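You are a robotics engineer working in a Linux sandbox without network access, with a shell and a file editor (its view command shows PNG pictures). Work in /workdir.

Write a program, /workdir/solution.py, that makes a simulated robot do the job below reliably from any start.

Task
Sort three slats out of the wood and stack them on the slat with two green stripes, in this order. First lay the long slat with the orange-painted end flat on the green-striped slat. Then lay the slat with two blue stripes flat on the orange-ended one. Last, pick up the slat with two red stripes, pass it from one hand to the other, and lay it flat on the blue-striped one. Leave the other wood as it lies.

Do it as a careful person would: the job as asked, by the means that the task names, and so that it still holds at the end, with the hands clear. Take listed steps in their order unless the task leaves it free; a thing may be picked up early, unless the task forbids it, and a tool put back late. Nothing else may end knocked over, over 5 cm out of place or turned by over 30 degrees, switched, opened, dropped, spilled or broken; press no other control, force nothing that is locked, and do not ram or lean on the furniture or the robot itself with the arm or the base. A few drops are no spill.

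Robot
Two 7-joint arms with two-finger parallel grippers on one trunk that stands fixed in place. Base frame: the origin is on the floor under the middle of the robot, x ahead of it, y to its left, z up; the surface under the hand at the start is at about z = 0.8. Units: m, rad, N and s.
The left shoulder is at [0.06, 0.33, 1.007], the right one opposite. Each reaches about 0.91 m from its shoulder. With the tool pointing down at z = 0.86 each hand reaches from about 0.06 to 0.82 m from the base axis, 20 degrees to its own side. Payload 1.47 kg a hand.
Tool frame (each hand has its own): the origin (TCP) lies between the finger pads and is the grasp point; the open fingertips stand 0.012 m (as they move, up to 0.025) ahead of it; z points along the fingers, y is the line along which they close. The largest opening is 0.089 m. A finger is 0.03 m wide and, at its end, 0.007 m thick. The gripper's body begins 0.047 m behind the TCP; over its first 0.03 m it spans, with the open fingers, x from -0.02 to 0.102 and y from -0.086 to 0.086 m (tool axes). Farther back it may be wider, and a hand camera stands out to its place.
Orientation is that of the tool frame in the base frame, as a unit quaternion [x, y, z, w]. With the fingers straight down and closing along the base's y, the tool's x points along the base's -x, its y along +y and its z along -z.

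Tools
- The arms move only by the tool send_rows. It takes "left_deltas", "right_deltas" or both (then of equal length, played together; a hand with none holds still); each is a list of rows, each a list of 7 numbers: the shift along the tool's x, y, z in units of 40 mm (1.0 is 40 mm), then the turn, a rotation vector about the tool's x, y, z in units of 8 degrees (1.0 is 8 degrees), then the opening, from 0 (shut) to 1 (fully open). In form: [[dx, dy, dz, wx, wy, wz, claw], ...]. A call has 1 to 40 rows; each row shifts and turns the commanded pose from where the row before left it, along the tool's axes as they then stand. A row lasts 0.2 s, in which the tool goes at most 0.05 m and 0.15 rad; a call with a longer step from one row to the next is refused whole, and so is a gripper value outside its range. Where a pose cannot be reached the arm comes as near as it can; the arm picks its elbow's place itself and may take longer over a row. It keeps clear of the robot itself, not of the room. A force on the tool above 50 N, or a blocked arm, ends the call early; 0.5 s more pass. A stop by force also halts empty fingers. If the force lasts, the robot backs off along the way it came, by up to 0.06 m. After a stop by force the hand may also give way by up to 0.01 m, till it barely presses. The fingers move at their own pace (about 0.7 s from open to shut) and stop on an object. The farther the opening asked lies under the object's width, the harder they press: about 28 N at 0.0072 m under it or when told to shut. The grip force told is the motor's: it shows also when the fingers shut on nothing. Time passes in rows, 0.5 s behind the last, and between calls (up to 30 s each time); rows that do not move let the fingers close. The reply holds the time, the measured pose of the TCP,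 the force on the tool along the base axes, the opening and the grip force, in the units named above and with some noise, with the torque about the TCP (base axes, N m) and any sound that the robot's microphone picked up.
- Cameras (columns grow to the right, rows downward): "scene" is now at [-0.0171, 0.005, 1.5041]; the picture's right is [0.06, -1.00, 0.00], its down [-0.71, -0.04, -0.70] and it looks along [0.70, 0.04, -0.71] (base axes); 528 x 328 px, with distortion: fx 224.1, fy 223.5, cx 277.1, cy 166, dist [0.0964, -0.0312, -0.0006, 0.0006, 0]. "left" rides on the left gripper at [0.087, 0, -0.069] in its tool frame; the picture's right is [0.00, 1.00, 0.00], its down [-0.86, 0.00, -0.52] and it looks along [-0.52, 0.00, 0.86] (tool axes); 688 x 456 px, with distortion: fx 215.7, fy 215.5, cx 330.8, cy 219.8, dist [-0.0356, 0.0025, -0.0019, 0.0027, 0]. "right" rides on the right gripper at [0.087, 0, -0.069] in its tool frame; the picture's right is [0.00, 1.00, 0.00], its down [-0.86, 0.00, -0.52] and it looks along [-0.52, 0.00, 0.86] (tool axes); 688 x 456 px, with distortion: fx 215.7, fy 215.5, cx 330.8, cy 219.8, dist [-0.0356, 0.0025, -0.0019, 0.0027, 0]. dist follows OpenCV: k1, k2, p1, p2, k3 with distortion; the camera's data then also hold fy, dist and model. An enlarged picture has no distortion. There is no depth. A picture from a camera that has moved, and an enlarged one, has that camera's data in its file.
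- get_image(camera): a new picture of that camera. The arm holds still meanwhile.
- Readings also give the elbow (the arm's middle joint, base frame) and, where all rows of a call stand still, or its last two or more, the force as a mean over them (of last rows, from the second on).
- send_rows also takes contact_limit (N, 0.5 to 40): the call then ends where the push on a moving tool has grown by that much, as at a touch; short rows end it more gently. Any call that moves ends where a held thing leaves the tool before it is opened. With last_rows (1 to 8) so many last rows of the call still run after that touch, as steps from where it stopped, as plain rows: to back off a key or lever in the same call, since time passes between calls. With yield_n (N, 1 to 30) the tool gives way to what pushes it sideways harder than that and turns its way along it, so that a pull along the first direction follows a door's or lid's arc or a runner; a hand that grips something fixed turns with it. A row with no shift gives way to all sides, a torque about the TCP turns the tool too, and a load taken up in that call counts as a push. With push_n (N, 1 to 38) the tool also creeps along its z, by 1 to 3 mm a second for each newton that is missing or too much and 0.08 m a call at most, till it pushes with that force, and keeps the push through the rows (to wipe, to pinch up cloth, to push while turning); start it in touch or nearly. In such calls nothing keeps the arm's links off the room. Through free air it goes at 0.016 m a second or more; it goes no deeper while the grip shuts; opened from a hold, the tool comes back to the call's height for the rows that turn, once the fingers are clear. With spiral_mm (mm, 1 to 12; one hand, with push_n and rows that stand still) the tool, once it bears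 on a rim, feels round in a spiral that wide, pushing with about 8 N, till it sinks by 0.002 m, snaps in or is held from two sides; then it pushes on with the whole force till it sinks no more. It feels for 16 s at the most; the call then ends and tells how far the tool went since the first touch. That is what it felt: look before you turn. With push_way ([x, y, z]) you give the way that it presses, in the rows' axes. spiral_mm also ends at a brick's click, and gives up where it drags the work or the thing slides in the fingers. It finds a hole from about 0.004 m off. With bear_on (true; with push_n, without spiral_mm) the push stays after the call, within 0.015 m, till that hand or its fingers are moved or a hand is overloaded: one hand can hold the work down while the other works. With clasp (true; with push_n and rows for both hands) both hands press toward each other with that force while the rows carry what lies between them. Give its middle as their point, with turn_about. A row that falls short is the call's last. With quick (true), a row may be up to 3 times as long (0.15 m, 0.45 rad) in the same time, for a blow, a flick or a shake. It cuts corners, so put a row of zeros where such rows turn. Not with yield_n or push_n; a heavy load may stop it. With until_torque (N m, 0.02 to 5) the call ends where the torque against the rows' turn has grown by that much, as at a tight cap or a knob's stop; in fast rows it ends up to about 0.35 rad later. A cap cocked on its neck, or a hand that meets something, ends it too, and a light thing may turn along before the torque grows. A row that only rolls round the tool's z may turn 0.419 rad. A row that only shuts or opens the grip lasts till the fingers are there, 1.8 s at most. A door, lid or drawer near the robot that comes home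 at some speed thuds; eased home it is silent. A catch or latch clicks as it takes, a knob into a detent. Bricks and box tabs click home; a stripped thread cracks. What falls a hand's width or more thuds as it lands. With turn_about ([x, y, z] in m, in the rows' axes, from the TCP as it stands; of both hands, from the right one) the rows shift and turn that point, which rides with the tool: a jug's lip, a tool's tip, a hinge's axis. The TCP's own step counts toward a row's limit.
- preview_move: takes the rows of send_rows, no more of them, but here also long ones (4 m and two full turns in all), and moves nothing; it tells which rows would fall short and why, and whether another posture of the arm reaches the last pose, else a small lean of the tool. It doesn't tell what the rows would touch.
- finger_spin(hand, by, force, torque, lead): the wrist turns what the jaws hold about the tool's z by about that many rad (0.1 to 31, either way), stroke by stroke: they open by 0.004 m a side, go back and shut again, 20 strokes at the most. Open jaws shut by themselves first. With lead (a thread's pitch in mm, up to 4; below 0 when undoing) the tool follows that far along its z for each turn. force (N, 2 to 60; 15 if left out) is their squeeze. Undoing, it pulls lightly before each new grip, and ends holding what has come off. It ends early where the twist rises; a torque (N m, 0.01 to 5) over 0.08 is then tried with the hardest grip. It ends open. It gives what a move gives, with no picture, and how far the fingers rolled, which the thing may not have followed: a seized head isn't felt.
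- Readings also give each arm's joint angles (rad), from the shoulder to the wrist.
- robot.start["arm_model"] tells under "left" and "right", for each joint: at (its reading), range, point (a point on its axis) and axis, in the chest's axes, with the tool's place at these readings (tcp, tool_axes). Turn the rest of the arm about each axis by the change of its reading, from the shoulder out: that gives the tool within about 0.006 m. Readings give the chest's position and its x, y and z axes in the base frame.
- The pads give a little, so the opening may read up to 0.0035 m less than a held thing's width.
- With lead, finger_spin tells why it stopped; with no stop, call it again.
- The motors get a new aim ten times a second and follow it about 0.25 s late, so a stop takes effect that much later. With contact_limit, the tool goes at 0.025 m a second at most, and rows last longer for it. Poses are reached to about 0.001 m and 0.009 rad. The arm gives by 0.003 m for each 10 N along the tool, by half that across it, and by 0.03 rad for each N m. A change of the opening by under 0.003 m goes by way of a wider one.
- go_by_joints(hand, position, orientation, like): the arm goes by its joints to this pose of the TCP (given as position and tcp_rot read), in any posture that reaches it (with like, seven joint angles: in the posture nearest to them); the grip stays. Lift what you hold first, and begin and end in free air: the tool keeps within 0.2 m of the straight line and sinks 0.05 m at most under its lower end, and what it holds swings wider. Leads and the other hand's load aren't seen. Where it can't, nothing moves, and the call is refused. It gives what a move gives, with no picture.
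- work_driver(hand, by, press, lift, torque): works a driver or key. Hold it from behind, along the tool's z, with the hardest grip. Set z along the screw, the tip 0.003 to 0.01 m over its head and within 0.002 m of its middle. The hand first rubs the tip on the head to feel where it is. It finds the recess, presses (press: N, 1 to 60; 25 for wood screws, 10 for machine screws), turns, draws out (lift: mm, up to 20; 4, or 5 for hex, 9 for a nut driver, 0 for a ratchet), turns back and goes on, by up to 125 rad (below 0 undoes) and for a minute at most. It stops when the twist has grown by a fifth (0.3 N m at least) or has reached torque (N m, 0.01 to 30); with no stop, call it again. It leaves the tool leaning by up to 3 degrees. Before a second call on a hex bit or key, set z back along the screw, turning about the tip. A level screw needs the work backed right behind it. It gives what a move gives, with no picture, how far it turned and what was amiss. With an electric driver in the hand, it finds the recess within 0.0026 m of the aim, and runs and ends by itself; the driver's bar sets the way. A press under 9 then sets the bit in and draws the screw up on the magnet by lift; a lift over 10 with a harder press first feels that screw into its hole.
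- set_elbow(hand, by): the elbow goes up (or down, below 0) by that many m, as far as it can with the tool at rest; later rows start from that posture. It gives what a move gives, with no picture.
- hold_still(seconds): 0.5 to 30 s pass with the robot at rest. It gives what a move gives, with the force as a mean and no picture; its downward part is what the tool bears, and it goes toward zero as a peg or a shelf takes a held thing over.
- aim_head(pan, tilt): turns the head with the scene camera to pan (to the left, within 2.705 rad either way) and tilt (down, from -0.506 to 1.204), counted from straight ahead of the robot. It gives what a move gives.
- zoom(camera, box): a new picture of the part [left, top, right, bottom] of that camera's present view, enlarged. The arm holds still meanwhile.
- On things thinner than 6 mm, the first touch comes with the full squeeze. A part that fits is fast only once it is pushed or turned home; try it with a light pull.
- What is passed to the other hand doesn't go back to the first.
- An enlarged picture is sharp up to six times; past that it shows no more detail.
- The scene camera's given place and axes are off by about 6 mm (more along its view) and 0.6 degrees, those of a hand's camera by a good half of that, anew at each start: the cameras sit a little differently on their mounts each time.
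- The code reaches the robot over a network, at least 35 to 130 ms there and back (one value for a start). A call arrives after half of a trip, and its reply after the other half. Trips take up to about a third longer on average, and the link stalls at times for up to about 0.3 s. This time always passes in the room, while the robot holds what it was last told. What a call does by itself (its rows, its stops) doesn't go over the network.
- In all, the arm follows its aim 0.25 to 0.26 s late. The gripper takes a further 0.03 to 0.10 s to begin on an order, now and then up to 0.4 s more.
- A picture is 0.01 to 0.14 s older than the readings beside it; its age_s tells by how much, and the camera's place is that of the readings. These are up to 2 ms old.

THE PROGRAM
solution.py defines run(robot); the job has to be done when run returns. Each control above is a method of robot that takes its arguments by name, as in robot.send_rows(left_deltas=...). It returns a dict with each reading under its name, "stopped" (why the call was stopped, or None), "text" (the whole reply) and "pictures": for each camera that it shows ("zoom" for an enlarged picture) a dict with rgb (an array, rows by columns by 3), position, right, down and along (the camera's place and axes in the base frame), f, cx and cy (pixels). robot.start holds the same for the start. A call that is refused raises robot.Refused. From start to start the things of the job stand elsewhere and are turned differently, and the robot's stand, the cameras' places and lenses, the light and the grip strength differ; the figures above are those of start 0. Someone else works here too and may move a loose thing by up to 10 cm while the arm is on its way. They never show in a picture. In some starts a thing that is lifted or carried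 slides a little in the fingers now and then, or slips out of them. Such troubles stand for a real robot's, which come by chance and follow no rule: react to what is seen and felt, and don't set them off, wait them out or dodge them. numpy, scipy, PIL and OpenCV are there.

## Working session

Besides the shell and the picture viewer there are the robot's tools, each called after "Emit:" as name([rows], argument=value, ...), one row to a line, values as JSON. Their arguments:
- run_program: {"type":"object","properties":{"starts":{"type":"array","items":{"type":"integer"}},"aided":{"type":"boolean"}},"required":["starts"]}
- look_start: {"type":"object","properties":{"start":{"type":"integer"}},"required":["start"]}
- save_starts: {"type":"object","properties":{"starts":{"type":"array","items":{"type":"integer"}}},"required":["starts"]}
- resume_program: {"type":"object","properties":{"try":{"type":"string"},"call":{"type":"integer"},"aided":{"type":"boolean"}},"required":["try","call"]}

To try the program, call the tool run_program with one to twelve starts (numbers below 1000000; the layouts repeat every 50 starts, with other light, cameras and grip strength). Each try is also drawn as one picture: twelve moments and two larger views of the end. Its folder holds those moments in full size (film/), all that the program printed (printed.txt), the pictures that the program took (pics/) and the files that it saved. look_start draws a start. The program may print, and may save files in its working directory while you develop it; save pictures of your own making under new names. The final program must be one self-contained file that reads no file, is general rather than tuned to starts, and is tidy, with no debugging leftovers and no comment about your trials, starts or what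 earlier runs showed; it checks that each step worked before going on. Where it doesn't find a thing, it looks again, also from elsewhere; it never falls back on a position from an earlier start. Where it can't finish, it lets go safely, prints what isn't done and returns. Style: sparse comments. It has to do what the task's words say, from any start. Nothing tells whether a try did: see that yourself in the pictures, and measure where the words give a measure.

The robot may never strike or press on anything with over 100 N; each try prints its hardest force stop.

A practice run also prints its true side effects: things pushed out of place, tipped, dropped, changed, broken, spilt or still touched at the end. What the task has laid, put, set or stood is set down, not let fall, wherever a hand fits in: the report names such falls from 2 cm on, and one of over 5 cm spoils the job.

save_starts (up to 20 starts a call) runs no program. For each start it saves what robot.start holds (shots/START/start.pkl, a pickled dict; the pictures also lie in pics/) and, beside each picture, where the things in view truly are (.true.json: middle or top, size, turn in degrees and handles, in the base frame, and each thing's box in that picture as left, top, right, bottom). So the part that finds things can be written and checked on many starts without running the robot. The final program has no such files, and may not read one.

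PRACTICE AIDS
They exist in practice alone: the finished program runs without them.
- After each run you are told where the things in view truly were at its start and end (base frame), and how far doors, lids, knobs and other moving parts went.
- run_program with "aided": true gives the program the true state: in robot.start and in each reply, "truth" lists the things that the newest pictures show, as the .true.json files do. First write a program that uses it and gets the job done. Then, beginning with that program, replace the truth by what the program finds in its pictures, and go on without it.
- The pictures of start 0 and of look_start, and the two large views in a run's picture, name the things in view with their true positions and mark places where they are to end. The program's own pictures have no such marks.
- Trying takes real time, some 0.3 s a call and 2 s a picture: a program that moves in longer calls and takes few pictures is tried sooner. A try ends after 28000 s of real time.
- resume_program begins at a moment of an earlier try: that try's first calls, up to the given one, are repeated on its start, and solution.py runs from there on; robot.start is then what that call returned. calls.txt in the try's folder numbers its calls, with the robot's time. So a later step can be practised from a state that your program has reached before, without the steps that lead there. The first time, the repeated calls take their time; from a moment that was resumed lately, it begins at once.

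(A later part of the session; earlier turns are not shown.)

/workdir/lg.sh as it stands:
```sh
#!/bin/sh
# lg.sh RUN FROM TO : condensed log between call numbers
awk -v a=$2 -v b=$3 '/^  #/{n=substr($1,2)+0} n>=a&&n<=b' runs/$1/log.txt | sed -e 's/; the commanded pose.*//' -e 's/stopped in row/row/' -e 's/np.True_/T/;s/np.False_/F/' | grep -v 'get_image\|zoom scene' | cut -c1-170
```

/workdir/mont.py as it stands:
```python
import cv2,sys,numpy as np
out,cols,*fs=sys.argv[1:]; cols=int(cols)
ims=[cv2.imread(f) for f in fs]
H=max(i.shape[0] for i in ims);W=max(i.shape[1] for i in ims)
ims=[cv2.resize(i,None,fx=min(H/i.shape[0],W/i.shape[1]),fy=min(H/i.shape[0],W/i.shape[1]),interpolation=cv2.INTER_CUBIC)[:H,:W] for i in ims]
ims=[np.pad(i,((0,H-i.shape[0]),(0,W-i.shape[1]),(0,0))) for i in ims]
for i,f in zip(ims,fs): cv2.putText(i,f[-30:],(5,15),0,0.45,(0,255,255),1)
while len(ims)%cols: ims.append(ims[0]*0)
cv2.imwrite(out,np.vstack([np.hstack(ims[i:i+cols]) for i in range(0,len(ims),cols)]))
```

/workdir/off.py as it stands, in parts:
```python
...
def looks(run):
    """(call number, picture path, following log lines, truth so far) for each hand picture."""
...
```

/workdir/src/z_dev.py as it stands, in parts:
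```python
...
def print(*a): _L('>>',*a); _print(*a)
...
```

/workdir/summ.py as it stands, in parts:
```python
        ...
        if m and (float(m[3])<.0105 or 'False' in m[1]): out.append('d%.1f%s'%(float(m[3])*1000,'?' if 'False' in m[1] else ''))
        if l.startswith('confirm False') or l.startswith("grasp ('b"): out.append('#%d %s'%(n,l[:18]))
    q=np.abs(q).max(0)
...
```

Emit:
run_program(starts=[1,5,6,8,9,10], aided=true)

```text
start 1: the program ran to its end; ended at 1842 s after 897 calls; force stops 0; side effects: none; picture: runs/010_start1/film.png
truly, at the start (base frame, m): orange-ended slat middle [0.707, 0.393, 0.853], turned 25.0 degrees; green-marked slat middle [0.417, -0.121, 0.807], turned -91.0 degrees; blue-marked slat middle [0.714, -0.382, 0.807], turned -67.0 degrees; red-marked slat middle [0.772, -0.341, 0.807], turned -67.0 degrees; wooden slat middle [0.518, 0.563, 0.808], turned -7.0 degrees; blue-ended offcut middle [0.678, -0.025, 0.807], turned 22.0 degrees; wooden offcut middle [0.694, -0.07, 0.807], turned 23.0 degrees; wooden slat middle [0.574, 0.621, 0.808], turned -6.0 degrees; wooden slat middle [0.592, 0.11, 0.816], turned -112.0 degrees; wooden slat middle [0.562, 0.498, 0.808], turned -7.0 degrees; wooden slat middle [0.747, -0.092, 0.822], turned -69.0 degrees; white-ended offcut middle [0.604, 0.513, 0.823], turned -98.0 degrees; green-ended offcut middle [0.572, 0.202, 0.835], turned -96.0 degrees; wooden offcut middle [0.523, 0.338, 0.807], turned 16.0 degrees; wooden slat middle [0.566, 0.356, 0.822], turned 17.0 degrees; wooden slat middle [0.582, 0.905, 0.829], turned -172.0 degrees
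truly, at the end (base frame, m): orange-ended slat middle [0.429, -0.119, 0.822], turned 97.0 degrees; green-marked slat middle [0.427, -0.118, 0.807], turned -87.0 degrees; blue-marked slat middle [0.411, -0.128, 0.837], turned -83.0 degrees; red-marked slat middle [0.41, -0.127, 0.852], turned -83.0 degrees; wooden slat middle [0.518, 0.563, 0.808], turned -7.0 degrees; wooden slat middle [0.574, 0.621, 0.808], turned -6.0 degrees; wooden slat middle [0.562, 0.498, 0.808], turned -7.0 degrees; white-ended offcut middle [0.604, 0.513, 0.823], turned -98.0 degrees; wood crumb middle [0.634, -0.588, 0.802], turned -68.0 degrees; wooden offcut middle [0.523, 0.338, 0.807], turned 16.0 degrees; wooden slat middle [0.566, 0.357, 0.822], turned 17.0 degrees
Trying again: the orange-ended slat slipped out of the left hand.
The orange-ended slat lies on the green-striped slat.
Trying again: the blue-striped slat slipped out of the right hand.
Trying again: the blue-striped slat could not be picked up.
Trying again: the right hand did not get to its place.
Trying again: the blue-striped slat could not be picked up.
Trying again: the blue-striped slat could not be picked up.
Trying again: the blue-striped slat could not be picked up.
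Trying again: the blue-striped slat could not be picked up.
The blue-striped slat lies on the orange-ended slat.
The red-striped slat has passed from the right hand to the left.
Trying again: the red-striped slat slipped out of the left hand.
Trying again: the red-striped slat could not be picked up.
The red-striped slat lies on the blue-striped slat.

start 5: the program ran to its end; ended at 154 s after 84 calls; force stops 0; side effects: slat m4 was dropped, not set down; picture: runs/010_start5/film.png
truly, at the start (base frame, m): orange-ended slat middle [0.707, 0.343, 0.853], turned 25.0 degrees; green-marked slat middle [0.368, -0.134, 0.807], turned 105.0 degrees; blue-marked slat middle [0.714, -0.432, 0.807], turned -67.0 degrees; red-marked slat middle [0.772, -0.391, 0.807], turned -67.0 degrees; wooden slat middle [0.518, 0.513, 0.808], turned -7.0 degrees; wooden slat middle [0.574, 0.571, 0.808], turned -6.0 degrees; wooden slat middle [0.562, 0.448, 0.808], turned -7.0 degrees; white-ended offcut middle [0.604, 0.463, 0.823], turned -98.0 degrees; wooden offcut middle [0.694, -0.12, 0.807], turned 23.0 degrees; blue-ended offcut middle [0.678, -0.075, 0.807], turned 22.0 degrees; wooden slat middle [0.592, 0.06, 0.816], turned -112.0 degrees; wooden slat middle [0.582, 0.855, 0.829], turned -172.0 degrees; wooden slat middle [0.747, -0.142, 0.822], turned -69.0 degrees; wooden slat middle [0.544, 0.898, 0.829], turned -172.0 degrees; wooden slat middle [0.586, 0.872, 0.83], turned -172.0 degrees; wooden slat middle [0.565, 0.918, 0.829], turned -172.0 degrees
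truly, at the end (base frame, m): orange-ended slat middle [0.12, -0.206, 0.053], turned -121.0 degrees; green-marked slat middle [0.368, -0.134, 0.807], turned 105.0 degrees; blue-marked slat middle [0.714, -0.432, 0.807], turned -67.0 degrees; red-marked slat middle [0.772, -0.391, 0.807], turned -67.0 degrees; wooden slat middle [0.518, 0.513, 0.808], turned -7.0 degrees; wooden slat middle [0.574, 0.571, 0.808], turned -6.0 degrees; wooden slat middle [0.562, 0.448, 0.808], turned -7.0 degrees; white-ended offcut middle [0.604, 0.463, 0.823], turned -98.0 degrees; wood crumb middle [0.634, -0.639, 0.802], turned -68.0 degrees
Trying again: the orange-ended slat slipped out of the left hand.
Giving up: the orange-ended slat is nowhere to be seen.
Not done: the orange-ended slat is not on the green-striped slat.
Not done: the blue-striped slat is not on the orange-ended slat.
Not done: the red-striped slat is not on the blue-striped slat.

start 6: the program ran to its end; ended at 606 s after 329 calls; force stops 0; side effects: none; picture: runs/010_start6/film.png
truly, at the start (base frame, m): orange-ended slat middle [0.707, 0.343, 0.853], turned 25.0 degrees; green-marked slat middle [0.423, -0.116, 0.807], turned -85.0 degrees; blue-marked slat middle [0.714, -0.432, 0.807], turned -67.0 degrees; red-marked slat middle [0.772, -0.391, 0.807], turned -67.0 degrees; wooden slat middle [0.518, 0.513, 0.808], turned -7.0 degrees; wooden slat middle [0.574, 0.571, 0.808], turned -6.0 degrees; wooden slat middle [0.592, 0.06, 0.816], turned -112.0 degrees; wooden slat middle [0.562, 0.448, 0.808], turned -7.0 degrees; white-ended offcut middle [0.604, 0.463, 0.823], turned -98.0 degrees; green-ended offcut middle [0.572, 0.151, 0.835], turned -96.0 degrees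; blue-ended offcut middle [0.678, -0.075, 0.807], turned 22.0 degrees; wooden offcut middle [0.694, -0.12, 0.807], turned 23.0 degrees; wooden slat middle [0.582, 0.855, 0.829], turned -172.0 degrees; wooden slat middle [0.544, 0.898, 0.829], turned -172.0 degrees; wooden slat middle [0.586, 0.872, 0.83], turned -172.0 degrees
truly, at the end (base frame, m): orange-ended slat middle [0.427, -0.111, 0.822], turned 92.0 degrees; green-marked slat middle [0.424, -0.116, 0.807], turned -85.0 degrees; blue-marked slat middle [0.428, -0.108, 0.837], turned -88.0 degrees; red-marked slat middle [0.431, -0.108, 0.852], turned -89.0 degrees; wooden slat middle [0.518, 0.513, 0.808], turned -7.0 degrees; wooden slat middle [0.574, 0.571, 0.808], turned -6.0 degrees; wooden slat middle [0.562, 0.448, 0.808], turned -7.0 degrees; white-ended offcut middle [0.604, 0.463, 0.823], turned -98.0 degrees; wood crumb middle [0.634, -0.639, 0.802], turned -68.0 degrees
Trying again: the orange-ended slat slipped out of the left hand.
The orange-ended slat lies on the green-striped slat.
Trying again: the blue-striped slat slipped out of the right hand.
The blue-striped slat lies on the orange-ended slat.
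The red-striped slat has passed from the right hand to the left.
Trying again: the red-striped slat slipped out of the left hand.
The red-striped slat lies on the blue-striped slat.

start 8: the program ran to its end; ended at 457 s after 175 calls; force stops 0; side effects: slat r1 was dropped, not set down; picture: runs/010_start8/film.png
truly, at the start (base frame, m): orange-ended slat middle [0.757, 0.443, 0.853], turned 25.0 degrees; green-marked slat middle [0.412, -0.097, 0.807], turned 102.0 degrees; blue-marked slat middle [0.764, -0.332, 0.807], turned -67.0 degrees; red-marked slat middle [0.822, -0.291, 0.807], turned -67.0 degrees; wooden slat middle [0.568, 0.613, 0.808], turned -7.0 degrees; wooden slat middle [0.642, 0.16, 0.816], turned -112.0 degrees; wooden slat middle [0.624, 0.671, 0.808], turned -6.0 degrees; wooden slat middle [0.612, 0.548, 0.808], turned -7.0 degrees; blue-ended offcut middle [0.728, 0.025, 0.807], turned 22.0 degrees; wooden offcut middle [0.744, -0.02, 0.807], turned 23.0 degrees; white-ended offcut middle [0.654, 0.563, 0.823], turned -98.0 degrees; green-ended offcut middle [0.622, 0.252, 0.835], turned -96.0 degrees
truly, at the end (base frame, m): orange-ended slat middle [0.413, -0.099, 0.822], turned 101.0 degrees; green-marked slat middle [0.412, -0.097, 0.807], turned 102.0 degrees; blue-marked slat middle [0.175, -0.095, 0.053], turned -95.0 degrees; red-marked slat middle [0.822, -0.291, 0.807], turned -67.0 degrees; wooden slat middle [0.568, 0.613, 0.808], turned -7.0 degrees; wooden slat middle [0.612, 0.548, 0.808], turned -7.0 degrees; wooden slat middle [0.624, 0.671, 0.808], turned -6.0 degrees; white-ended offcut middle [0.654, 0.563, 0.823], turned -98.0 degrees; wooden offcut middle [0.573, 0.388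, 0.807], turned 16.0 degrees; wooden slat middle [0.616, 0.406, 0.822], turned 17.0 degrees
Trying again: the orange-ended slat slipped out of the left hand.
The orange-ended slat lies on the green-striped slat.
Trying again: the blue-striped slat slipped out of the right hand.
Trying again: the blue-striped slat is not where it was seen.
Giving up: the blue-striped slat is nowhere to be seen.
Not done: the blue-striped slat is not on the orange-ended slat.
Not done: the red-striped slat is not on the blue-striped slat.

start 9: the program ran to its end; ended at 590 s after 285 calls; force stops 0; side effects: none; picture: runs/010_start9/film.png
truly, at the start (base frame, m): orange-ended slat middle [0.707, 0.343, 0.853], turned 25.0 degrees; green-marked slat middle [0.388, -0.117, 0.807], turned -80.0 degrees; blue-marked slat middle [0.714, -0.432, 0.807], turned -67.0 degrees; red-marked slat middle [0.772, -0.391, 0.807], turned -67.0 degrees; wooden slat middle [0.518, 0.513, 0.808], turned -7.0 degrees; wooden slat middle [0.574, 0.571, 0.808], turned -6.0 degrees; blue-ended offcut middle [0.678, -0.075, 0.807], turned 22.0 degrees; wooden offcut middle [0.694, -0.12, 0.807], turned 23.0 degrees; wooden slat middle [0.592, 0.06, 0.816], turned -112.0 degrees; wooden slat middle [0.562, 0.448, 0.808], turned -7.0 degrees; wooden slat middle [0.747, -0.142, 0.822], turned -69.0 degrees; white-ended offcut middle [0.604, 0.463, 0.823], turned -98.0 degrees; wooden slat middle [0.582, 0.855, 0.829], turned -172.0 degrees; green-ended offcut middle [0.572, 0.151, 0.835], turned -96.0 degrees; wooden slat middle [0.544, 0.898, 0.829], turned -172.0 degrees; wooden slat middle [0.586, 0.872, 0.83], turned -172.0 degrees
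truly, at the end (base frame, m): orange-ended slat middle [0.388, -0.114, 0.822], turned -79.0 degrees; green-marked slat middle [0.388, -0.117, 0.807], turned -80.0 degrees; blue-marked slat middle [0.388, -0.115, 0.837], turned -80.0 degrees; red-marked slat middle [0.388, -0.117, 0.852], turned -80.0 degrees; wooden slat middle [0.518, 0.513, 0.808], turned -7.0 degrees; wooden slat middle [0.574, 0.571, 0.808], turned -6.0 degrees; wooden slat middle [0.562, 0.448, 0.808], turned -7.0 degrees; white-ended offcut middle [0.604, 0.463, 0.823], turned -98.0 degrees; wood crumb middle [0.634, -0.639, 0.802], turned -68.0 degrees
Trying again: the orange-ended slat slipped out of the left hand.
The orange-ended slat lies on the green-striped slat.
Trying again: the blue-striped slat slipped out of the right hand.
Trying again: the blue-striped slat slipped out of the right hand.
The blue-striped slat lies on the orange-ended slat.
Trying again: the red-striped slat slipped out of the right hand.
The red-striped slat has passed from the right hand to the left.
Trying again: the red-striped slat slipped out of the left hand.
The red-striped slat lies on the blue-striped slat.

start 10: the program ran to its end; ended at 457 s after 246 calls; force stops 0; side effects: none; picture: runs/010_start10/film.png
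truly, at the start (base frame, m): orange-ended slat middle [0.657, 0.443, 0.853], turned 25.0 degrees; green-marked slat middle [0.329, -0.114, 0.807], turned -81.0 degrees; blue-marked slat middle [0.664, -0.332, 0.807], turned -67.0 degrees; red-marked slat middle [0.722, -0.291, 0.807], turned -67.0 degrees; wooden slat middle [0.468, 0.613, 0.808], turned -7.0 degrees; wooden slat middle [0.524, 0.671, 0.808], turned -6.0 degrees; wooden slat middle [0.512, 0.548, 0.808], turned -7.0 degrees; white-ended offcut middle [0.554, 0.563, 0.823], turned -98.0 degrees; blue-ended offcut middle [0.628, 0.025, 0.807], turned 22.0 degrees; wooden offcut middle [0.644, -0.02, 0.807], turned 23.0 degrees; wooden slat middle [0.542, 0.16, 0.816], turned -112.0 degrees; wooden offcut middle [0.473, 0.388, 0.807], turned 16.0 degrees; wooden slat middle [0.516, 0.406, 0.822], turned 17.0 degrees; wooden slat middle [0.697, -0.042, 0.822], turned -69.0 degrees; green-ended offcut middle [0.522, 0.251, 0.835], turned -96.0 degrees; wooden slat middle [0.532, 0.955, 0.829], turned -172.0 degrees
truly, at the end (base frame, m): orange-ended slat middle [0.333, -0.127, 0.822], turned -80.0 degrees; green-marked slat middle [0.329, -0.114, 0.807], turned -80.0 degrees; blue-marked slat middle [0.333, -0.13, 0.837], turned -80.0 degrees; red-marked slat middle [0.333, -0.127, 0.852], turned -80.0 degrees; wooden slat middle [0.468, 0.613, 0.808], turned -7.0 degrees; wooden slat middle [0.512, 0.548, 0.808], turned -7.0 degrees; wooden slat middle [0.524, 0.671, 0.808], turned -6.0 degrees; white-ended offcut middle [0.554, 0.563, 0.823], turned -98.0 degrees; wooden slat middle [0.516, 0.406, 0.822], turned 17.0 degrees; wood crumb middle [0.584, -0.539, 0.802], turned -68.0 degrees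; wood crumb middle [0.603, -0.594, 0.802], turned 63.0 degrees; wood crumb middle [0.622, -0.56, 0.802], turned -65.0 degrees; wood crumb middle [0.646, -0.539, 0.802], turned -40.0 degrees; wooden slat middle [0.513, 0.313, 0.807], turned 26.0 degrees
Trying again: the orange-ended slat slipped out of the left hand.
The orange-ended slat lies on the green-striped slat.
Trying again: the blue-striped slat slipped out of the right hand.
The blue-striped slat lies on the orange-ended slat.
The red-striped slat has passed from the right hand to the left.
Trying again: the red-striped slat slipped out of the left hand.
Trying again: the red-striped slat slipped out of the left hand.
The red-striped slat lies on the blue-striped slat.
```

```bash
cd /workdir && python3 summ.py 010 | sed -e 's/Trying again: //g; s/stopped in row [0-9]* ([a-z]* hand): the held thing left the tool[^,]*,//g; s/-striped slat//g; s/-ended slat//g; s/confirm False/cF/g' | cut -c1-1800; for s in 5 8; do grep -n -A9 "TEST DROP" runs/010_start$s/log.txt | grep "TEST\| T " ; done
```

```text
010_start1 qmax [0.9 1.  1.2 2.9] elb 6 | #27 TEST DROP orange 0.013 -0.05 0.0, #31 the orange slipped out of the left hand., d8.6, d8.6, d8.6, drag40, #88 TEST DROP blue -0.041 -0.05 0.0, #92 the blue slipped out of the right hand., #101 cF, #105 cF, #109 cF, #113 cF, #117 cF, #121 cF, #125 cF, #129 F13, #129 cF, #133 cF, #133 the blue could not be picked up., #142 F20, #143 F33, #144 F44, #144 the right hand did not get to its place., #159 grasp ('blocked', , #172 grasp ('blocked', , #185 grasp ('blocked', , #198 grasp ('blocked', , #211 grasp ('blocked', , #224 grasp ('blocked', , #237 grasp ('blocked', , #250 grasp ('blocked', , #263 grasp ('blocked', , #263 the blue could not be picked up., #278 grasp ('blocked',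 , #291 grasp ('blocked', , #304 grasp ('blocked', , #317 grasp ('blocked', , #330 grasp ('blocked', , #343 grasp ('blocked', , #356 grasp ('blocked', , #369 grasp ('blocked', , #382 grasp ('blocked', , #382 the blue could not be picked up., #397 grasp ('blocked', , #410 grasp ('blocked', , #423 grasp ('blocked', , #436 grasp ('blocked', , #449 grasp ('blocked', , #462 grasp ('blocked', , #475 grasp ('blocked', , #488 grasp ('blocked', , #501 grasp ('blocked', , #501 the blue could not be picked up., #516 grasp ('blocked', , #529 grasp ('blocked', , #542 grasp ('blocked', , #555 grasp ('blocked', , #568 grasp ('blocked', , #581 grasp ('blocked', , #594 grasp ('blocked', , #607 grasp ('blocked', , #620 grasp ('blocked', , #620 the blue could not be picked up., #635 grasp ('blocked', , #648 grasp ('blocked', , drag40, #722 TEST DROP red 0.03 -0.035 0.1, #726 the red slipped out of the left hand., drag10, drag10, drag59, drag51, #794 grasp ('blocked', , #808 grasp ('blocked', , #821 grasp ('blocked', , #834 grasp ('blocked', , #847 grasp ('blocked', , #847 the
010_start5 qmax [1.4 0.9 0.5 2.5] elb 4 | #29 TEST DROP orange 0.01 0.04 0.0, #33  [('heard', 'thud, thud')], #33 the orange slipped out of the left hand., #80 Giving up: the orange is nowhere to be seen., #84 Not done: the orange is not on the green., #84 Not done: the blue is not on the orange., #84 Not done: the red is not on the blue.
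010_start6 qmax [1.  0.8 0.5 2.9] elb 6 | #27 TEST DROP orange -0.077 0.04 -0.1, #31 the orange slipped out of the left hand., d10.1, d10.2, drag40, #88 TEST DROP blue 0.057 -0.035 0.0, #92 the blue slipped out of the right hand., #126 F14, #127 F25, #128 F32, #130 grasp ('blocked', , #144 F24, #146 grasp ('blocked', , #159 grasp ('blocked', , drag140, drag20, drag9, drag40, drag20, #259 TEST DROP red -0.048 -0.05 0.0, #263 the red slipped out of the left hand., #280 grasp ('blocked', , drag51, drag20
010_start8 qmax [1.1 1.1 0.5 2.9] elb 5 | #28 TEST DROP orange 0.058 -0.06 0.3, #32 the orange slipped out of the left hand., d10.2, d10.2, d10.2, drag50, #89 TEST DROP blue -0.07 0.04 -0.3, #93 the blue slipped out of the right hand., #100 cF, #108 cF, #118  [('heard', 'thud')], #118 cF, #125 the blue is not where it was seen., #171 Giving up: the blue is nowhere to be seen., #175 Not done: the blue is not on the orange., #175 Not done: the red is not on the blue.
010_start9 qmax [0.9 1.  0.7 2.8] elb 8 | #29 TEST DROP orange 0.023 0.04 0.3, #33 the orange slipped out of the left hand., drag40, #90  #90 the blue slipped out of the right hand., d9.1, #111 TEST DROP blue -0.06 -0.035 -0.3, #115 the blue slipped out of the right hand., #127 cF, drag40, #179  #179 the red slipped out of the right hand., #210 TEST DROP red 0.062 -0.05 0.3, #214 the red slipped out of the left hand., drag20, drag30, drag30, drag30
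010_start10 qmax [2.7 2.7 0.9 2.7] elb 7 | #28 TEST DROP orange 0.01 -0.06 -0.3, #32 the orange slipped out of the left hand., d9.5, d10.0, d9.3, drag40, #90 TEST DROP blue -0.025 -0.03 0.0, #94 the blue slipped out of the right hand., drag120, drag40, #172 TEST DROP red 0.059 -0.06 -0.1, #176 the red slipped out of the left hand., drag50, drag10, #213  #213 the red slipped out of the left hand.
68:>> TEST DROP orange-ended slat 0.01 0.04 0.0
70-      T orange [0.328, -0.138, 0.846] -75.0 2 [0.837, 0.855]
72-      T orange [0.119, -0.205, 0.052] -121.0 10 [0.019, 0.086]
74-      T orange [0.12, -0.205, 0.053] -121.0 2 [0.039, 0.067]
67:>> TEST DROP orange-ended slat 0.058 -0.06 0.3
69-      T orange [0.462, -0.032, 0.843] 119.0 2 [0.833, 0.853]
71-      T orange [0.474, -0.025, 0.816] 113.0 19 [0.8, 0.832]
204:>> TEST DROP blue-striped slat -0.07 0.04 -0.3
206-      T blue-s [0.389, -0.178, 0.865] -95.0 0 [0.856, 0.873]
208-      T blue-s [0.38, -0.178, 0.83] -96.0 19 [0.795, 0.865]
210-      T blue-s [0.37, -0.179, 0.827] -99.0 20 [0.79, 0.864]
213-      T blue-s [0.363, -0.179, 0.825] -100.0 20 [0.786, 0.864]
```

View /workdir/runs/010_start8/film.png

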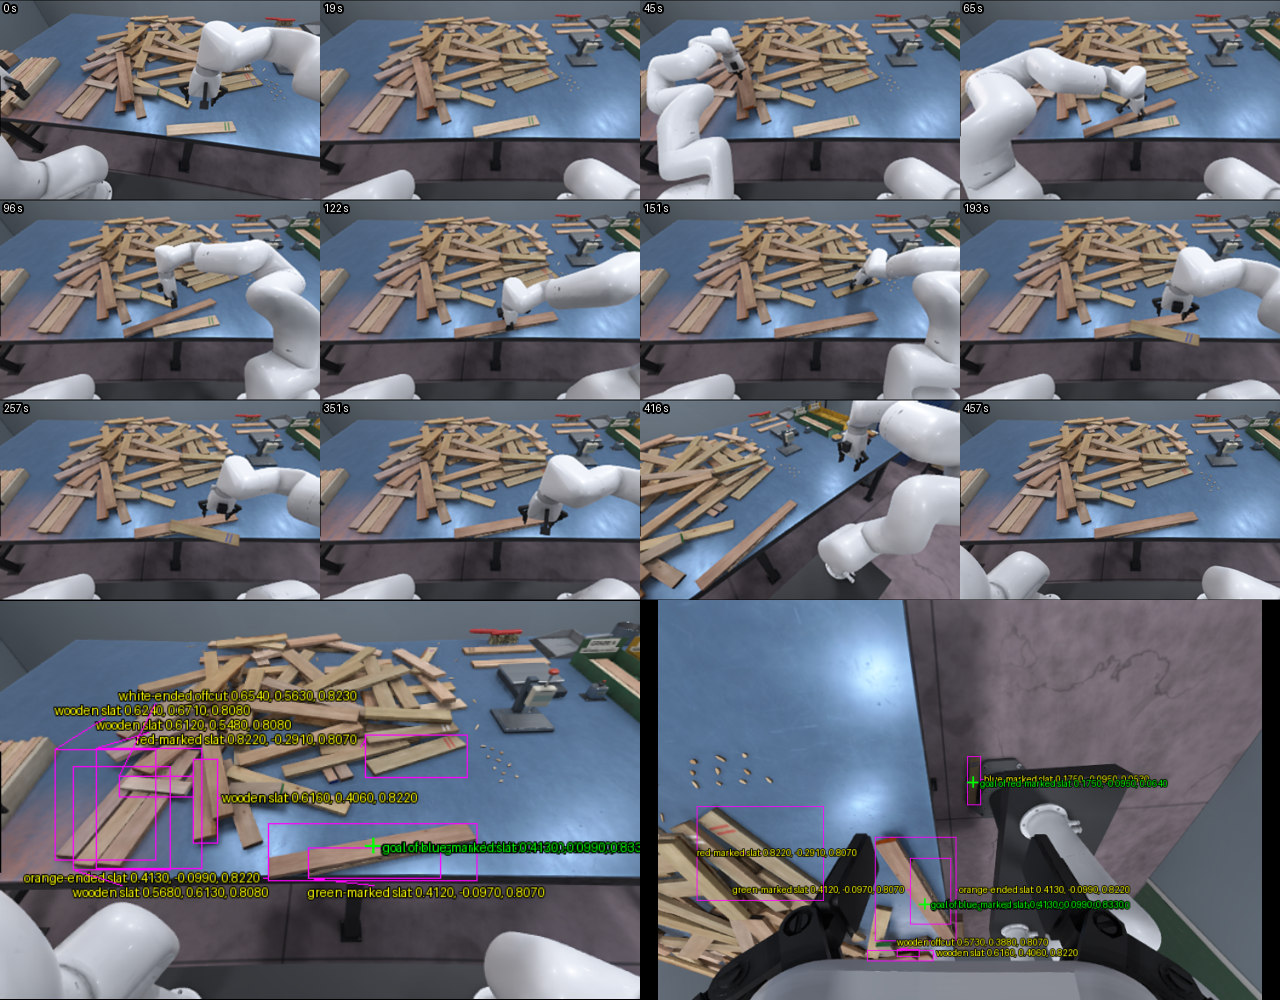

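```bash
cd /workdir && ./lg.sh 010_start1 90 105 | cut -c1-150; echo ...; ./lg.sh 010_start1 133 160 | cut -c1-150
```

```text
      T blue-s [0.536, -0.25, 0.848] -91.0 1 [0.839, 0.857]
best blue-s n104 [ 0.5361 -0.2367  0.8553] yaw -90.8 pitch -0.3 roll -0.3 sides 0.94 ends 0 mark 0.00 sc 0.94
gauge (True, 'flip 3 outset 0.0003 lean 0.011 depth 0.0126', 'dz -0.2 tilt 0.4/1')
>> TEST DROP blue-striped slat -0.041 -0.05 0.0
  #91 right 183.3 5 [0.4693, -0.1711, 0.8783] F [0.0, -0.4, -0.9] op 0.0567 q [0.5, 0.0, -0.1, 2.3, -0.0, 0.8, 2.0]  
      T blue-s [0.469, -0.17, 0.862] -91.0 0 [0.854, 0.871]
  #92 right 184.6 1 [0.4695, -0.1711, 0.8784] F [0.4, 0.0, -0.2] op 0.0888 q [0.5, 0.0, -0.1, 2.3, -0.0, 0.8, 2.0]  
      T blue-s [0.479, -0.171, 0.818] -89.0 23 [0.8, 0.836]
  #93 hold_still 
>> Trying again: the blue-striped slat slipped out of the right hand.
  #94 right 189.8 16 [0.2994, -0.599, 1.0782] F [0.7, 0.6, -0.4] op 0.0888 q [0.2, -0.6, -0.7, 2.1, -0.4, 1.5, 1.2]  
  #95 set_elbow 191.3 [0.2998, -0.5985, 1.0778] q [-0.5, -0.4, -0.2, 2.1, -0.1, 1.4, 0.9] swivel 0.12 
best blue-s n214 [ 0.4873 -0.1768  0.8187] yaw -89.1 pitch 0.6 roll -0.8 sides 0.75 ends 2 mark 1.00 sc 1.72
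  #97 right 196.8 14 [0.4664, -0.1787, 0.9993] F [-0.1, 0.7, 0.0] op 0.0888 q [0.1, -0.1, 0.2, 2.1, 0.0, 1.2, 0.3]  
best blue-s n91 [ 0.4773 -0.1891  0.8054] yaw -88.5 pitch 0.6 roll -0.1 sides 0.83 ends 1 mark 0.87 sc 1.18
best blue-s n405 [ 0.4609 -0.2062  0.7641] yaw -88.2 pitch 1.6 roll 0.1 sides 1.00 ends 1 mark 0.94 sc 1.38
best blue-s n133 [ 0.4624 -0.2208  0.7548] yaw -88.3 pitch 1.2 roll 17.7 sides 1.00 ends 1 mark 1.00 sc 1.49
best blue-s n315 [ 0.4627 -0.2196  0.7558] yaw -88.4 pitch 1.0 roll 18.1 sides 1.00 ends 1 mark 1.00 sc 1.49
best blue-s n133 [ 0.4627 -0.2196  0.7558] yaw -88.4 pitch 1.0 roll 18.1 sides 1.00 ends 1 mark 1.00 sc 1.49
  #99 right 202.6 3 [0.4433, -0.2206, 0.9503] F [-0.1, 0.8, -0.2] op 0.0888 q [0.1, -0.2, 0.2, 2.3, 0.1, 1.0, 0.2]  
best blue-s n77 [ 0.4698 -0.2065  0.7726] yaw -88.4 pitch 0.8 roll 17.9 sides 1.00 ends 1 mark 1.00 sc 1.48
best blue-s n405 [ 0.4699 -0.2063  0.7731] yaw -88.4 pitch 0.7 roll 18.1 sides 1.00 ends 1 mark 1.00 sc 1.48
best blue-s n171 [ 0.4699 -0.2063  0.7731] yaw -88.4 pitch 0.7 roll 18.1 sides 1.00 ends 1 mark 1.00 sc 1.48
best blue-s n405 [ 0.4699 -0.2063  0.7731] yaw -88.4 pitch 0.7 roll 18.1 sides 1.00 ends 1 mark 1.00 sc 1.48
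best blue-s n171 [ 0.4699 -0.2063  0.7731] yaw -88.4 pitch 0.7 roll 18.1 sides 1.00 ends 1 mark 1.00 sc 1.48
choose_grip flip 3 outset 0.0000 lean 0.000 depth 0.0114
  #101 right 210.4 16 [0.4445, -0.2054, 0.8557] F [-1.6, -2.0, 6.3] op 0.0897 q [-0.3, -0.2, 0.6, 2.7, 0.0, 0.3, 1.9]  
      T orange [0.42, -0.124, 0.822] 90.0 0 [0.815, 0.83]
      T green- [0.416, -0.12, 0.807] -90.0 0 [0.8, 0.815]
best blue-s n15 [ 0.4894 -0.2015  0.7557] yaw -90.3 pitch 0.6 roll 17.9 sides 0.08 ends 0 mark 0.21 sc 0.55
confirm False
grasp ('moved', None)
  #103 right 214.8 16 [0.4492, -0.2063, 0.9523] F [0.7, -0.4, -0.9] op 0.0887 q [0.1, -0.2, 0.2, 2.3, 0.1, 1.0, 0.2]  
best blue-s n91 [ 0.4669 -0.2098  0.7698] yaw -88.5 pitch 1.4 roll 17.9 sides 1.00 ends 1 mark 1.00 sc 1.47
best blue-s n405 [ 0.467  -0.2092  0.7702] yaw -88.5 pitch 1.5 roll 18.0 sides 1.00 ends 1 mark 1.00 sc 1.47
best blue-s n171 [ 0.4713 -0.1981  0.7873] yaw -88.5 pitch 1.2 roll 23.6 sides 0.93 ends 1 mark 1.00 sc 1.47
best blue-s n405 [ 0.467  -0.2092  0.7702] yaw -88.5 pitch 1.5 roll 18.0 sides 1.00 ends 1 mark 1.00 sc 1.47
best blue-s n171 [ 0.4713 -0.1981  0.7873] yaw -88.5 pitch 1.2 roll 23.6 sides 0.93 ends 1 mark 1.00 sc 1.47
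choose_grip flip 0 outset 0.0000 lean 0.000 depth 0.0113
  #105 right 223.6 16 [0.4391, -0.209, 0.8534] F [-3.3, -0.8, 4.6] op 0.0904 q [0.2, -0.2, 0.1, 2.7, -0.3, 0.3, -1.0]  
      T orange [0.422, -0.123, 0.822] 90.0 0 [0.815, 0.83]
      T green- [0.418, -0.12, 0.807] -89.0 0 [0.8, 0.815]
...
  #133 right 338.6 17 [0.448, -0.1894, 0.8678] F [0.4, -0.2, 0.6] op 0.0888 q [-0.4, -0.3, 0.9, 2.8, 0.1, 0.1, 1.9]  
best blue-s n15 [ 0.4729 -0.1891  0.7965] yaw -83.8 pitch 1.3 roll 29.5 sides 0.06 ends 0 mark 0.11 sc 0.11
confirm False
grasp ('moved', None)
>> Trying again: the blue-striped slat could not be picked up.
  #135 right 343.6 16 [0.2989, -0.6013, 1.0739] F [-0.4, -0.6, 1.1] op 0.0888 q [-0.5, -0.4, -0.3, 2.1, -0.1, 1.4, 0.9]  
best blue-s n199 [ 0.5078 -0.1685  0.8161] yaw -86.5 pitch 1.8 roll -3.4 sides 0.92 ends 2 mark 1.00 sc 1.80
  #137 right 349.5 14 [0.4886, -0.1711, 0.9963] F [0.5, 0.4, 0.4] op 0.0888 q [0.2, -0.1, 0.2, 2.0, 0.0, 1.2, 0.3]  
best blue-s n91 [ 0.4898 -0.1761  0.8041] yaw -84.9 pitch -0.1 roll -3.3 sides 1.00 ends 1 mark 0.53 sc 0.94
best blue-s n405 [ 0.4835 -0.1767  0.7755] yaw -82.5 pitch 10.5 roll -3.3 sides 0.67 ends 1 mark 0.55 sc 0.89
best blue-s n171 [ 0.5018 -0.1582  0.8336] yaw -84.6 pitch 1.3 roll 29.0 sides 0.94 ends 2 mark 0.82 sc 1.54
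best blue-s n405 [ 0.5017 -0.1582  0.8334] yaw -84.6 pitch 1.4 roll 28.7 sides 0.94 ends 2 mark 0.82 sc 1.54
best blue-s n171 [ 0.5017 -0.1584  0.8333] yaw -84.6 pitch 1.3 roll 28.7 sides 0.94 ends 2 mark 0.82 sc 1.54
choose_grip flip 3 outset 0.0000 lean 0.000 depth 0.0101
plan_slide [ 0. -0.  0.]
  #139 right 360.2 14 [0.4602, -0.1615, 0.9086] F [-0.3, 0.2, -0.5] op 0.0888 q [-0.1, -0.3, 0.6, 2.7, -0.1, 0.2, 2.1]  
best blue-s n15 [ 0.5061 -0.1529  0.8011] yaw -85.4 pitch 0.9 roll 29.1 sides 0.83 ends 0 mark 0.24 sc 1.12
confirm True
  #141 right 363.6 9 [0.4958, -0.1584, 0.8556] F [0.3, -0.3, -0.9] op 0.0 q [-0.7, 0.0, 1.0, 2.5, -1.0, 0.2, 2.7]  
      T orange [0.432, -0.118, 0.822] 97.0 0 [0.815, 0.83]
      T green- [0.426, -0.118, 0.807] -87.0 0 [0.8, 0.815]
      T blue-s [0.499, -0.163, 0.818] -84.0 4 [0.8, 0.836]
  #142 right 364.6 2 [0.5046, -0.157, 0.8499] F [-5.5, -3.5, 18.5] op 0.0 q [-0.7, 0.1, 1.0, 2.5, -1.2, 0.2, 2.9]  
      T blue-s [0.507, -0.163, 0.818] -79.0 4 [0.8, 0.836]
  #143 right 365.5 1 [0.5045, -0.1569, 0.8496] F [-5.2, -4.3, 32.3] op 0.0 q [-0.7, 0.1, 1.0, 2.5, -1.2, 0.2, 2.9]  
  #144 right 366.3 1 [0.5047, -0.1567, 0.8493] F [-7.0, -4.5, 43.7] op 0.0 q [-0.7, 0.1, 1.0, 2.5, -1.2, 0.2, 2.9]  
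>> Trying again: the right hand did not get to its place.
  #145 right 370.7 18 [0.3028, -0.5969, 1.0749] F [0.0, 1.1, 0.1] op 0.0888 q [-0.5, -0.4, -0.2, 2.1, -0.1, 1.4, 0.9]  
      T orange [0.43, -0.118, 0.822] 97.0 0 [0.815, 0.83]
      T blue-s [0.496, -0.166, 0.818] -82.0 3 [0.8, 0.836]
best blue-s n187 [ 0.5046 -0.1722  0.8134] yaw -83.5 pitch -1.2 roll 0.4 sides 0.83 ends 2 mark 1.00 sc 1.83
  #147 right 375.5 15 [0.4826, -0.1744, 0.9941] F [-0.2, 0.0, 0.2] op 0.0888 q [0.1, -0.1, 0.2, 2.0, 0.0, 1.2, 0.2]  
best blue-s n91 [ 0.4967 -0.1633  0.8251] yaw -81.5 pitch -2.3 roll 1.2 sides 1.00 ends 2 mark 1.00 sc 2.09
best blue-s n405 [ 0.4964 -0.1612  0.8254] yaw -81.2 pitch -1.4 roll 1.8 sides 1.00 ends 2 mark 1.00 sc 2.10
best blue-s n171 [ 0.4971 -0.1643  0.8264] yaw -81.6 pitch -2.7 roll 4.6 sides 1.00 ends 2 mark 1.00 sc 2.08
best blue-s n405 [ 0.4964 -0.1612  0.8254] yaw -81.2 pitch -1.4 roll 1.8 sides 1.00 ends 2 mark 1.00 sc 2.10
best blue-s n171 [ 0.4971 -0.1643  0.8264] yaw -81.6 pitch -2.7 roll 4.6 sides 1.00 ends 2 mark 1.00 sc 2.08
choose_grip flip 3 outset 0.0000 lean 0.000 depth 0.0133
  #149 right 386.5 14 [0.4943, -0.1666, 0.9091] F [0.0, -0.5, 0.9] op 0.0888 q [0.1, 0.0, 0.3, 2.2, 0.0, 0.9, 1.7]  
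best blue-s n15 [ 0.4951 -0.1583  0.8237] yaw -81.7 pitch -2.3 roll 1.3 sides 1.00 ends 1 mark 0.26 sc 1.71
confirm True
  #151 right 389.0 5 [0.4955, -0.1657, 0.8721] F [-0.9, -0.2, -0.3] op 0.0 q [0.1, 0.1, 0.3, 2.2, 0.0, 0.8, 1.8]  
  #152 right 390.0 2 [0.496, -0.1653, 0.8589] F [-0.3, 0.1, -0.1] op 0.0 q [0.1, 0.1, 0.3, 2.2, 0.0, 0.8, 1.8]  
  #153 right 392.1 12 [0.4956, -0.1652, 0.8499] F [-0.1, 0.2, -0.2] op 0.0 q [0.1, 0.1, 0.3, 2.3, -0.0, 0.7, 1.8] row 7 (right hand): touch
  #154 right 393.3 2 [0.4951, -0.1642, 0.8601] F [-0.7, 0.6, 0.1] op 0.0 q [0.1, 0.1, 0.3, 2.2, 0.0, 0.8, 1.8]  
  #155 right 394.7 1 [0.4951, -0.1643, 0.8592] F [0.0, 0.1, 0.1] op 0.0888 q [0.1, 0.1, 0.3, 2.2, 0.0, 0.8, 1.8]  
best blue-s n15 [ 0.4948 -0.1668  0.8299] yaw -81.9 pitch -2.3 roll 1.1 sides 0.73 ends 1 mark 0.00 sc 1.11
confirm True
  #157 right 396.2 1 [0.4934, -0.165, 0.8527] F [0.1, 0.1, 0.0] op 0.0888 q [0.1, 0.1, 0.3, 2.3, 0.0, 0.7, 1.8]  
  #158 right 397.7 5 [0.4939, -0.1648, 0.8438] F [-0.3, 0.8, 0.4] op 0.0888 q [0.1, 0.1, 0.3, 2.3, -0.0, 0.7, 1.8] row 4 (right hand): touch
  #159 right 398.8 2 [0.4939, -0.1659, 0.8835] F [-0.8, -0.3, -0.4] op 0.0888 q [0.1, 0.1, 0.3, 2.2, 0.0, 0.8, 1.8]  
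grasp ('blocked', None)
  #160 right 402.7 16 [0.4747, -0.1667, 1.0069] F [0.6, 0.4, 0.2] op 0.0888 q [0.1, -0.1, 0.2, 2.0, 0.0, 1.2, 0.2]  
```

```bash
cd /workdir && python3 - <<'EOF'
from off import *
L={n:p for n,p,_,_ in looks('runs/010_start1')}
print(L[98],L[148],L[156],L[161])
import os; os.system('python3 mont.py /tmp/m.png 2 %s %s %s %s'%(L[98],L[148],L[156],L[150]))
EOF
./lg.sh 010_start1 160 200 | grep "plan_slide\|choose\|grasp"
```

```text
runs/010_start1/pics/121_right.png runs/010_start1/pics/181_right.png runs/010_start1/pics/190_right.png runs/010_start1/pics/195_right.png
choose_grip flip 3 outset 0.0000 lean 0.000 depth 0.0133
plan_slide [ 0. -0.  0.]
grasp ('blocked', None)
choose_grip flip 0 outset -0.0400 lean 0.000 depth 0.0132
grasp ('blocked', None)
choose_grip flip 3 outset 0.0400 lean 0.000 depth 0.0132
plan_slide [ 0. -0.  0.]
grasp ('blocked', None)
choose_grip flip 0 outset 0.0000 lean 0.000 depth 0.0132
```

View /tmp/m.png

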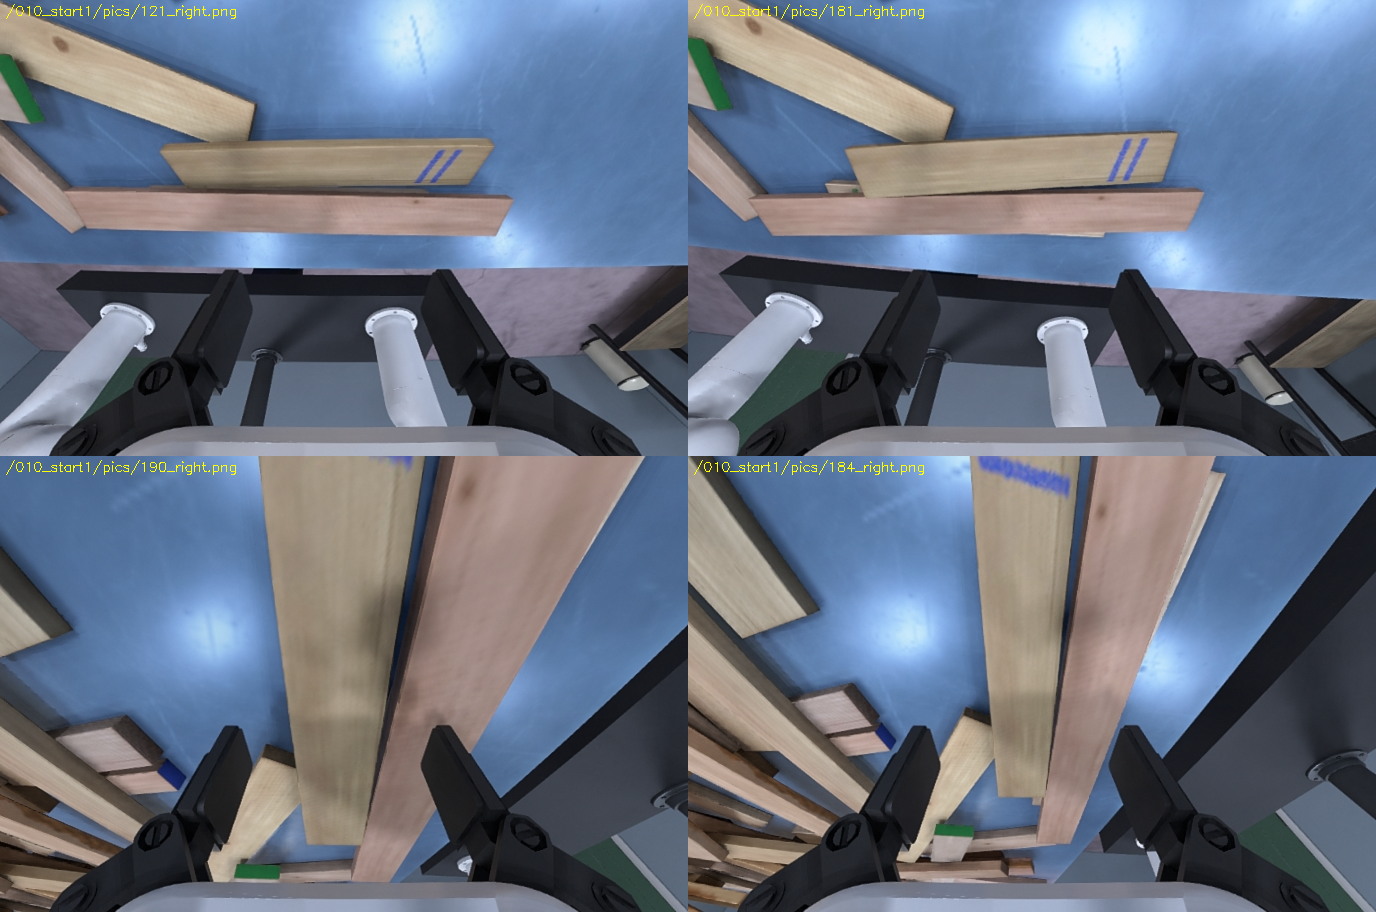

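```bash
cd /workdir && ./lg.sh 010_start6 92 130 | awk '/^best/{b=$0;next} {if(b)print b; b=""; print}' | cut -c1-140 | grep -v "op 0.08[0-9]* q.*  $" | head -60; echo; grep "^  #" runs/010_start10/log.txt | grep "q \[-\?2\.[0-9]\|q \[-\?1\.[6-9]" | cut -c1-140 | (head -8; echo; tail -3)
```

```text
      T blue-s [0.46, -0.054, 0.826] -85.0 49 [0.8, 0.853]
  #93 hold_still 
>> Trying again: the blue-striped slat slipped out of the right hand.
  #95 set_elbow 189.6 [0.2992, -0.6036, 1.0717] q [-0.3, -0.4, -0.4, 2.1, -0.2, 1.4, 1.0] swivel 0.23 
  #103 aim_head 
  #107 aim_head 
best blue-s n192 [ 0.4645 -0.0612  0.7774] yaw -85.3 pitch -1.1 roll -0.2 sides 0.83 ends 1 mark 0.59 sc 1.24
  #113 aim_head 
best blue-s n209 [ 0.4651 -0.0543  0.8324] yaw -85.6 pitch -0.3 roll -53.5 sides 0.87 ends 2 mark 1.00 sc 1.55
choose_grip flip 0 outset 0.0000 lean 0.000 depth 0.0082
plan_slide [ 0. -0.  0.]
  #118 set_elbow 215.7 [0.5017, -0.0647, 0.8891] q [0.2, 1.1, 0.4, 0.7, 0.0, 2.1, -1.1] swivel 0.34 
best blue-s n15 [ 0.4643 -0.057   0.8276] yaw -85.7 pitch 0.0 roll -49.0 sides 0.87 ends 0 mark 1.00 sc 1.19
confirm True
  #120 right 217.4 4 [0.5025, -0.0509, 0.8675] F [0.3, 0.5, 0.1] op 0.0002 q [0.3, 1.2, 0.4, 0.6, 0.0, 2.1, -1.0]  
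  #121 right 218.3 2 [0.4937, -0.0504, 0.856] F [-1.0, 0.8, -0.6] op 0.0002 q [0.3, 1.1, 0.4, 0.8, 0.0, 2.0, -1.1]  
  #122 right 220.8 12 [0.4814, -0.0536, 0.8485] F [-0.4, -0.7, 1.2] op 0.0002 q [0.2, 1.0, 0.4, 1.0, 0.1, 1.9, -1.1] row 10 (right hand): to
      T blue-s [0.458, -0.054, 0.826] -85.0 47 [0.8, 0.852]
  #123 right 221.8 2 [0.4889, -0.0534, 0.8528] F [-0.7, 0.0, 0.0] op 0.0002 q [0.2, 1.1, 0.4, 0.9, 0.0, 2.0, -1.1]  
      T blue-s [0.462, -0.054, 0.825] -85.0 42 [0.8, 0.849]
      T blue-s [0.462, -0.054, 0.824] -85.0 42 [0.8, 0.849]
best blue-s n15 [ 0.4661 -0.0499  0.8272] yaw -86.0 pitch -1.1 roll -48.9 sides 0.83 ends 0 mark 0.28 sc 1.30
confirm True
      T blue-s [0.469, -0.053, 0.822] -85.0 35 [0.8, 0.845]
      T blue-s [0.471, -0.053, 0.822] -85.0 33 [0.8, 0.843]
      T blue-s [0.472, -0.053, 0.821] -85.0 32 [0.8, 0.843]
  #129 right 227.4 7 [0.4913, -0.0514, 0.8505] F [0.6, -0.1, 4.5] op 0.0884 q [0.2, 1.0, 0.4, 1.0, 0.0, 1.9, -1.1] row 2 (right hand): touch
      T orange [0.422, -0.117, 0.822] 95.0 0 [0.815, 0.83]
      T blue-s [0.474, -0.053, 0.815] -85.0 16 [0.8, 0.831]
grasp ('blocked', None)

  #164 set_elbow 296.9 [0.4479, -0.0842, 0.9297] q [-2.0, -0.3, 2.7, 1.9, 0.3, 0.9, 2.3] swivel 0.12 
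  #166 left 299.3 4 [0.4531, -0.1159, 0.895] F [0.1, 0.1, -0.4] op 0.0889 q [-1.9, -0.4, 2.7, 1.8, 0.4, 0.8, 2.3]  
  #167 left 301.7 9 [0.4523, -0.1146, 0.8514] F [0.4, -0.7, 0.4] op 0.0889 q [-1.9, -0.5, 2.6, 1.8, 0.5, 0.8, 2.2]  
  #168 left 303.2 1 [0.4525, -0.1142, 0.8514] F [-0.3, -0.3, -0.1] op 0.0725 q [-1.9, -0.5, 2.6, 1.9, 0.5, 0.7, 2.2]  
  #175 left 315.8 8 [0.3743, 0.0523, 0.8808] F [0.1, -0.1, -1.1] op 0.0725 q [-1.8, 0.2, 2.5, 2.5, 0.1, 0.6, 2.2]  
  #176 left 316.7 1 [0.3745, 0.0521, 0.881] F [1.1, 0.0, 0.3] op 0.0888 q [-1.8, 0.2, 2.5, 2.5, 0.1, 0.6, 2.2]  
  #178 left 322.5 19 [0.2985, 0.6018, 1.0782] F [0.8, 0.1, -1.0] op 0.0888 q [-2.4, 1.0, 2.2, 2.0, -0.8, 1.8, 1.6]  
  #181 left 330.4 18 [0.372, -0.0608, 1.0115] F [0.3, -0.3, 0.1] op 0.0888 q [-1.7, -0.1, 2.5, 1.8, 0.1, 1.2, 1.0]  
```

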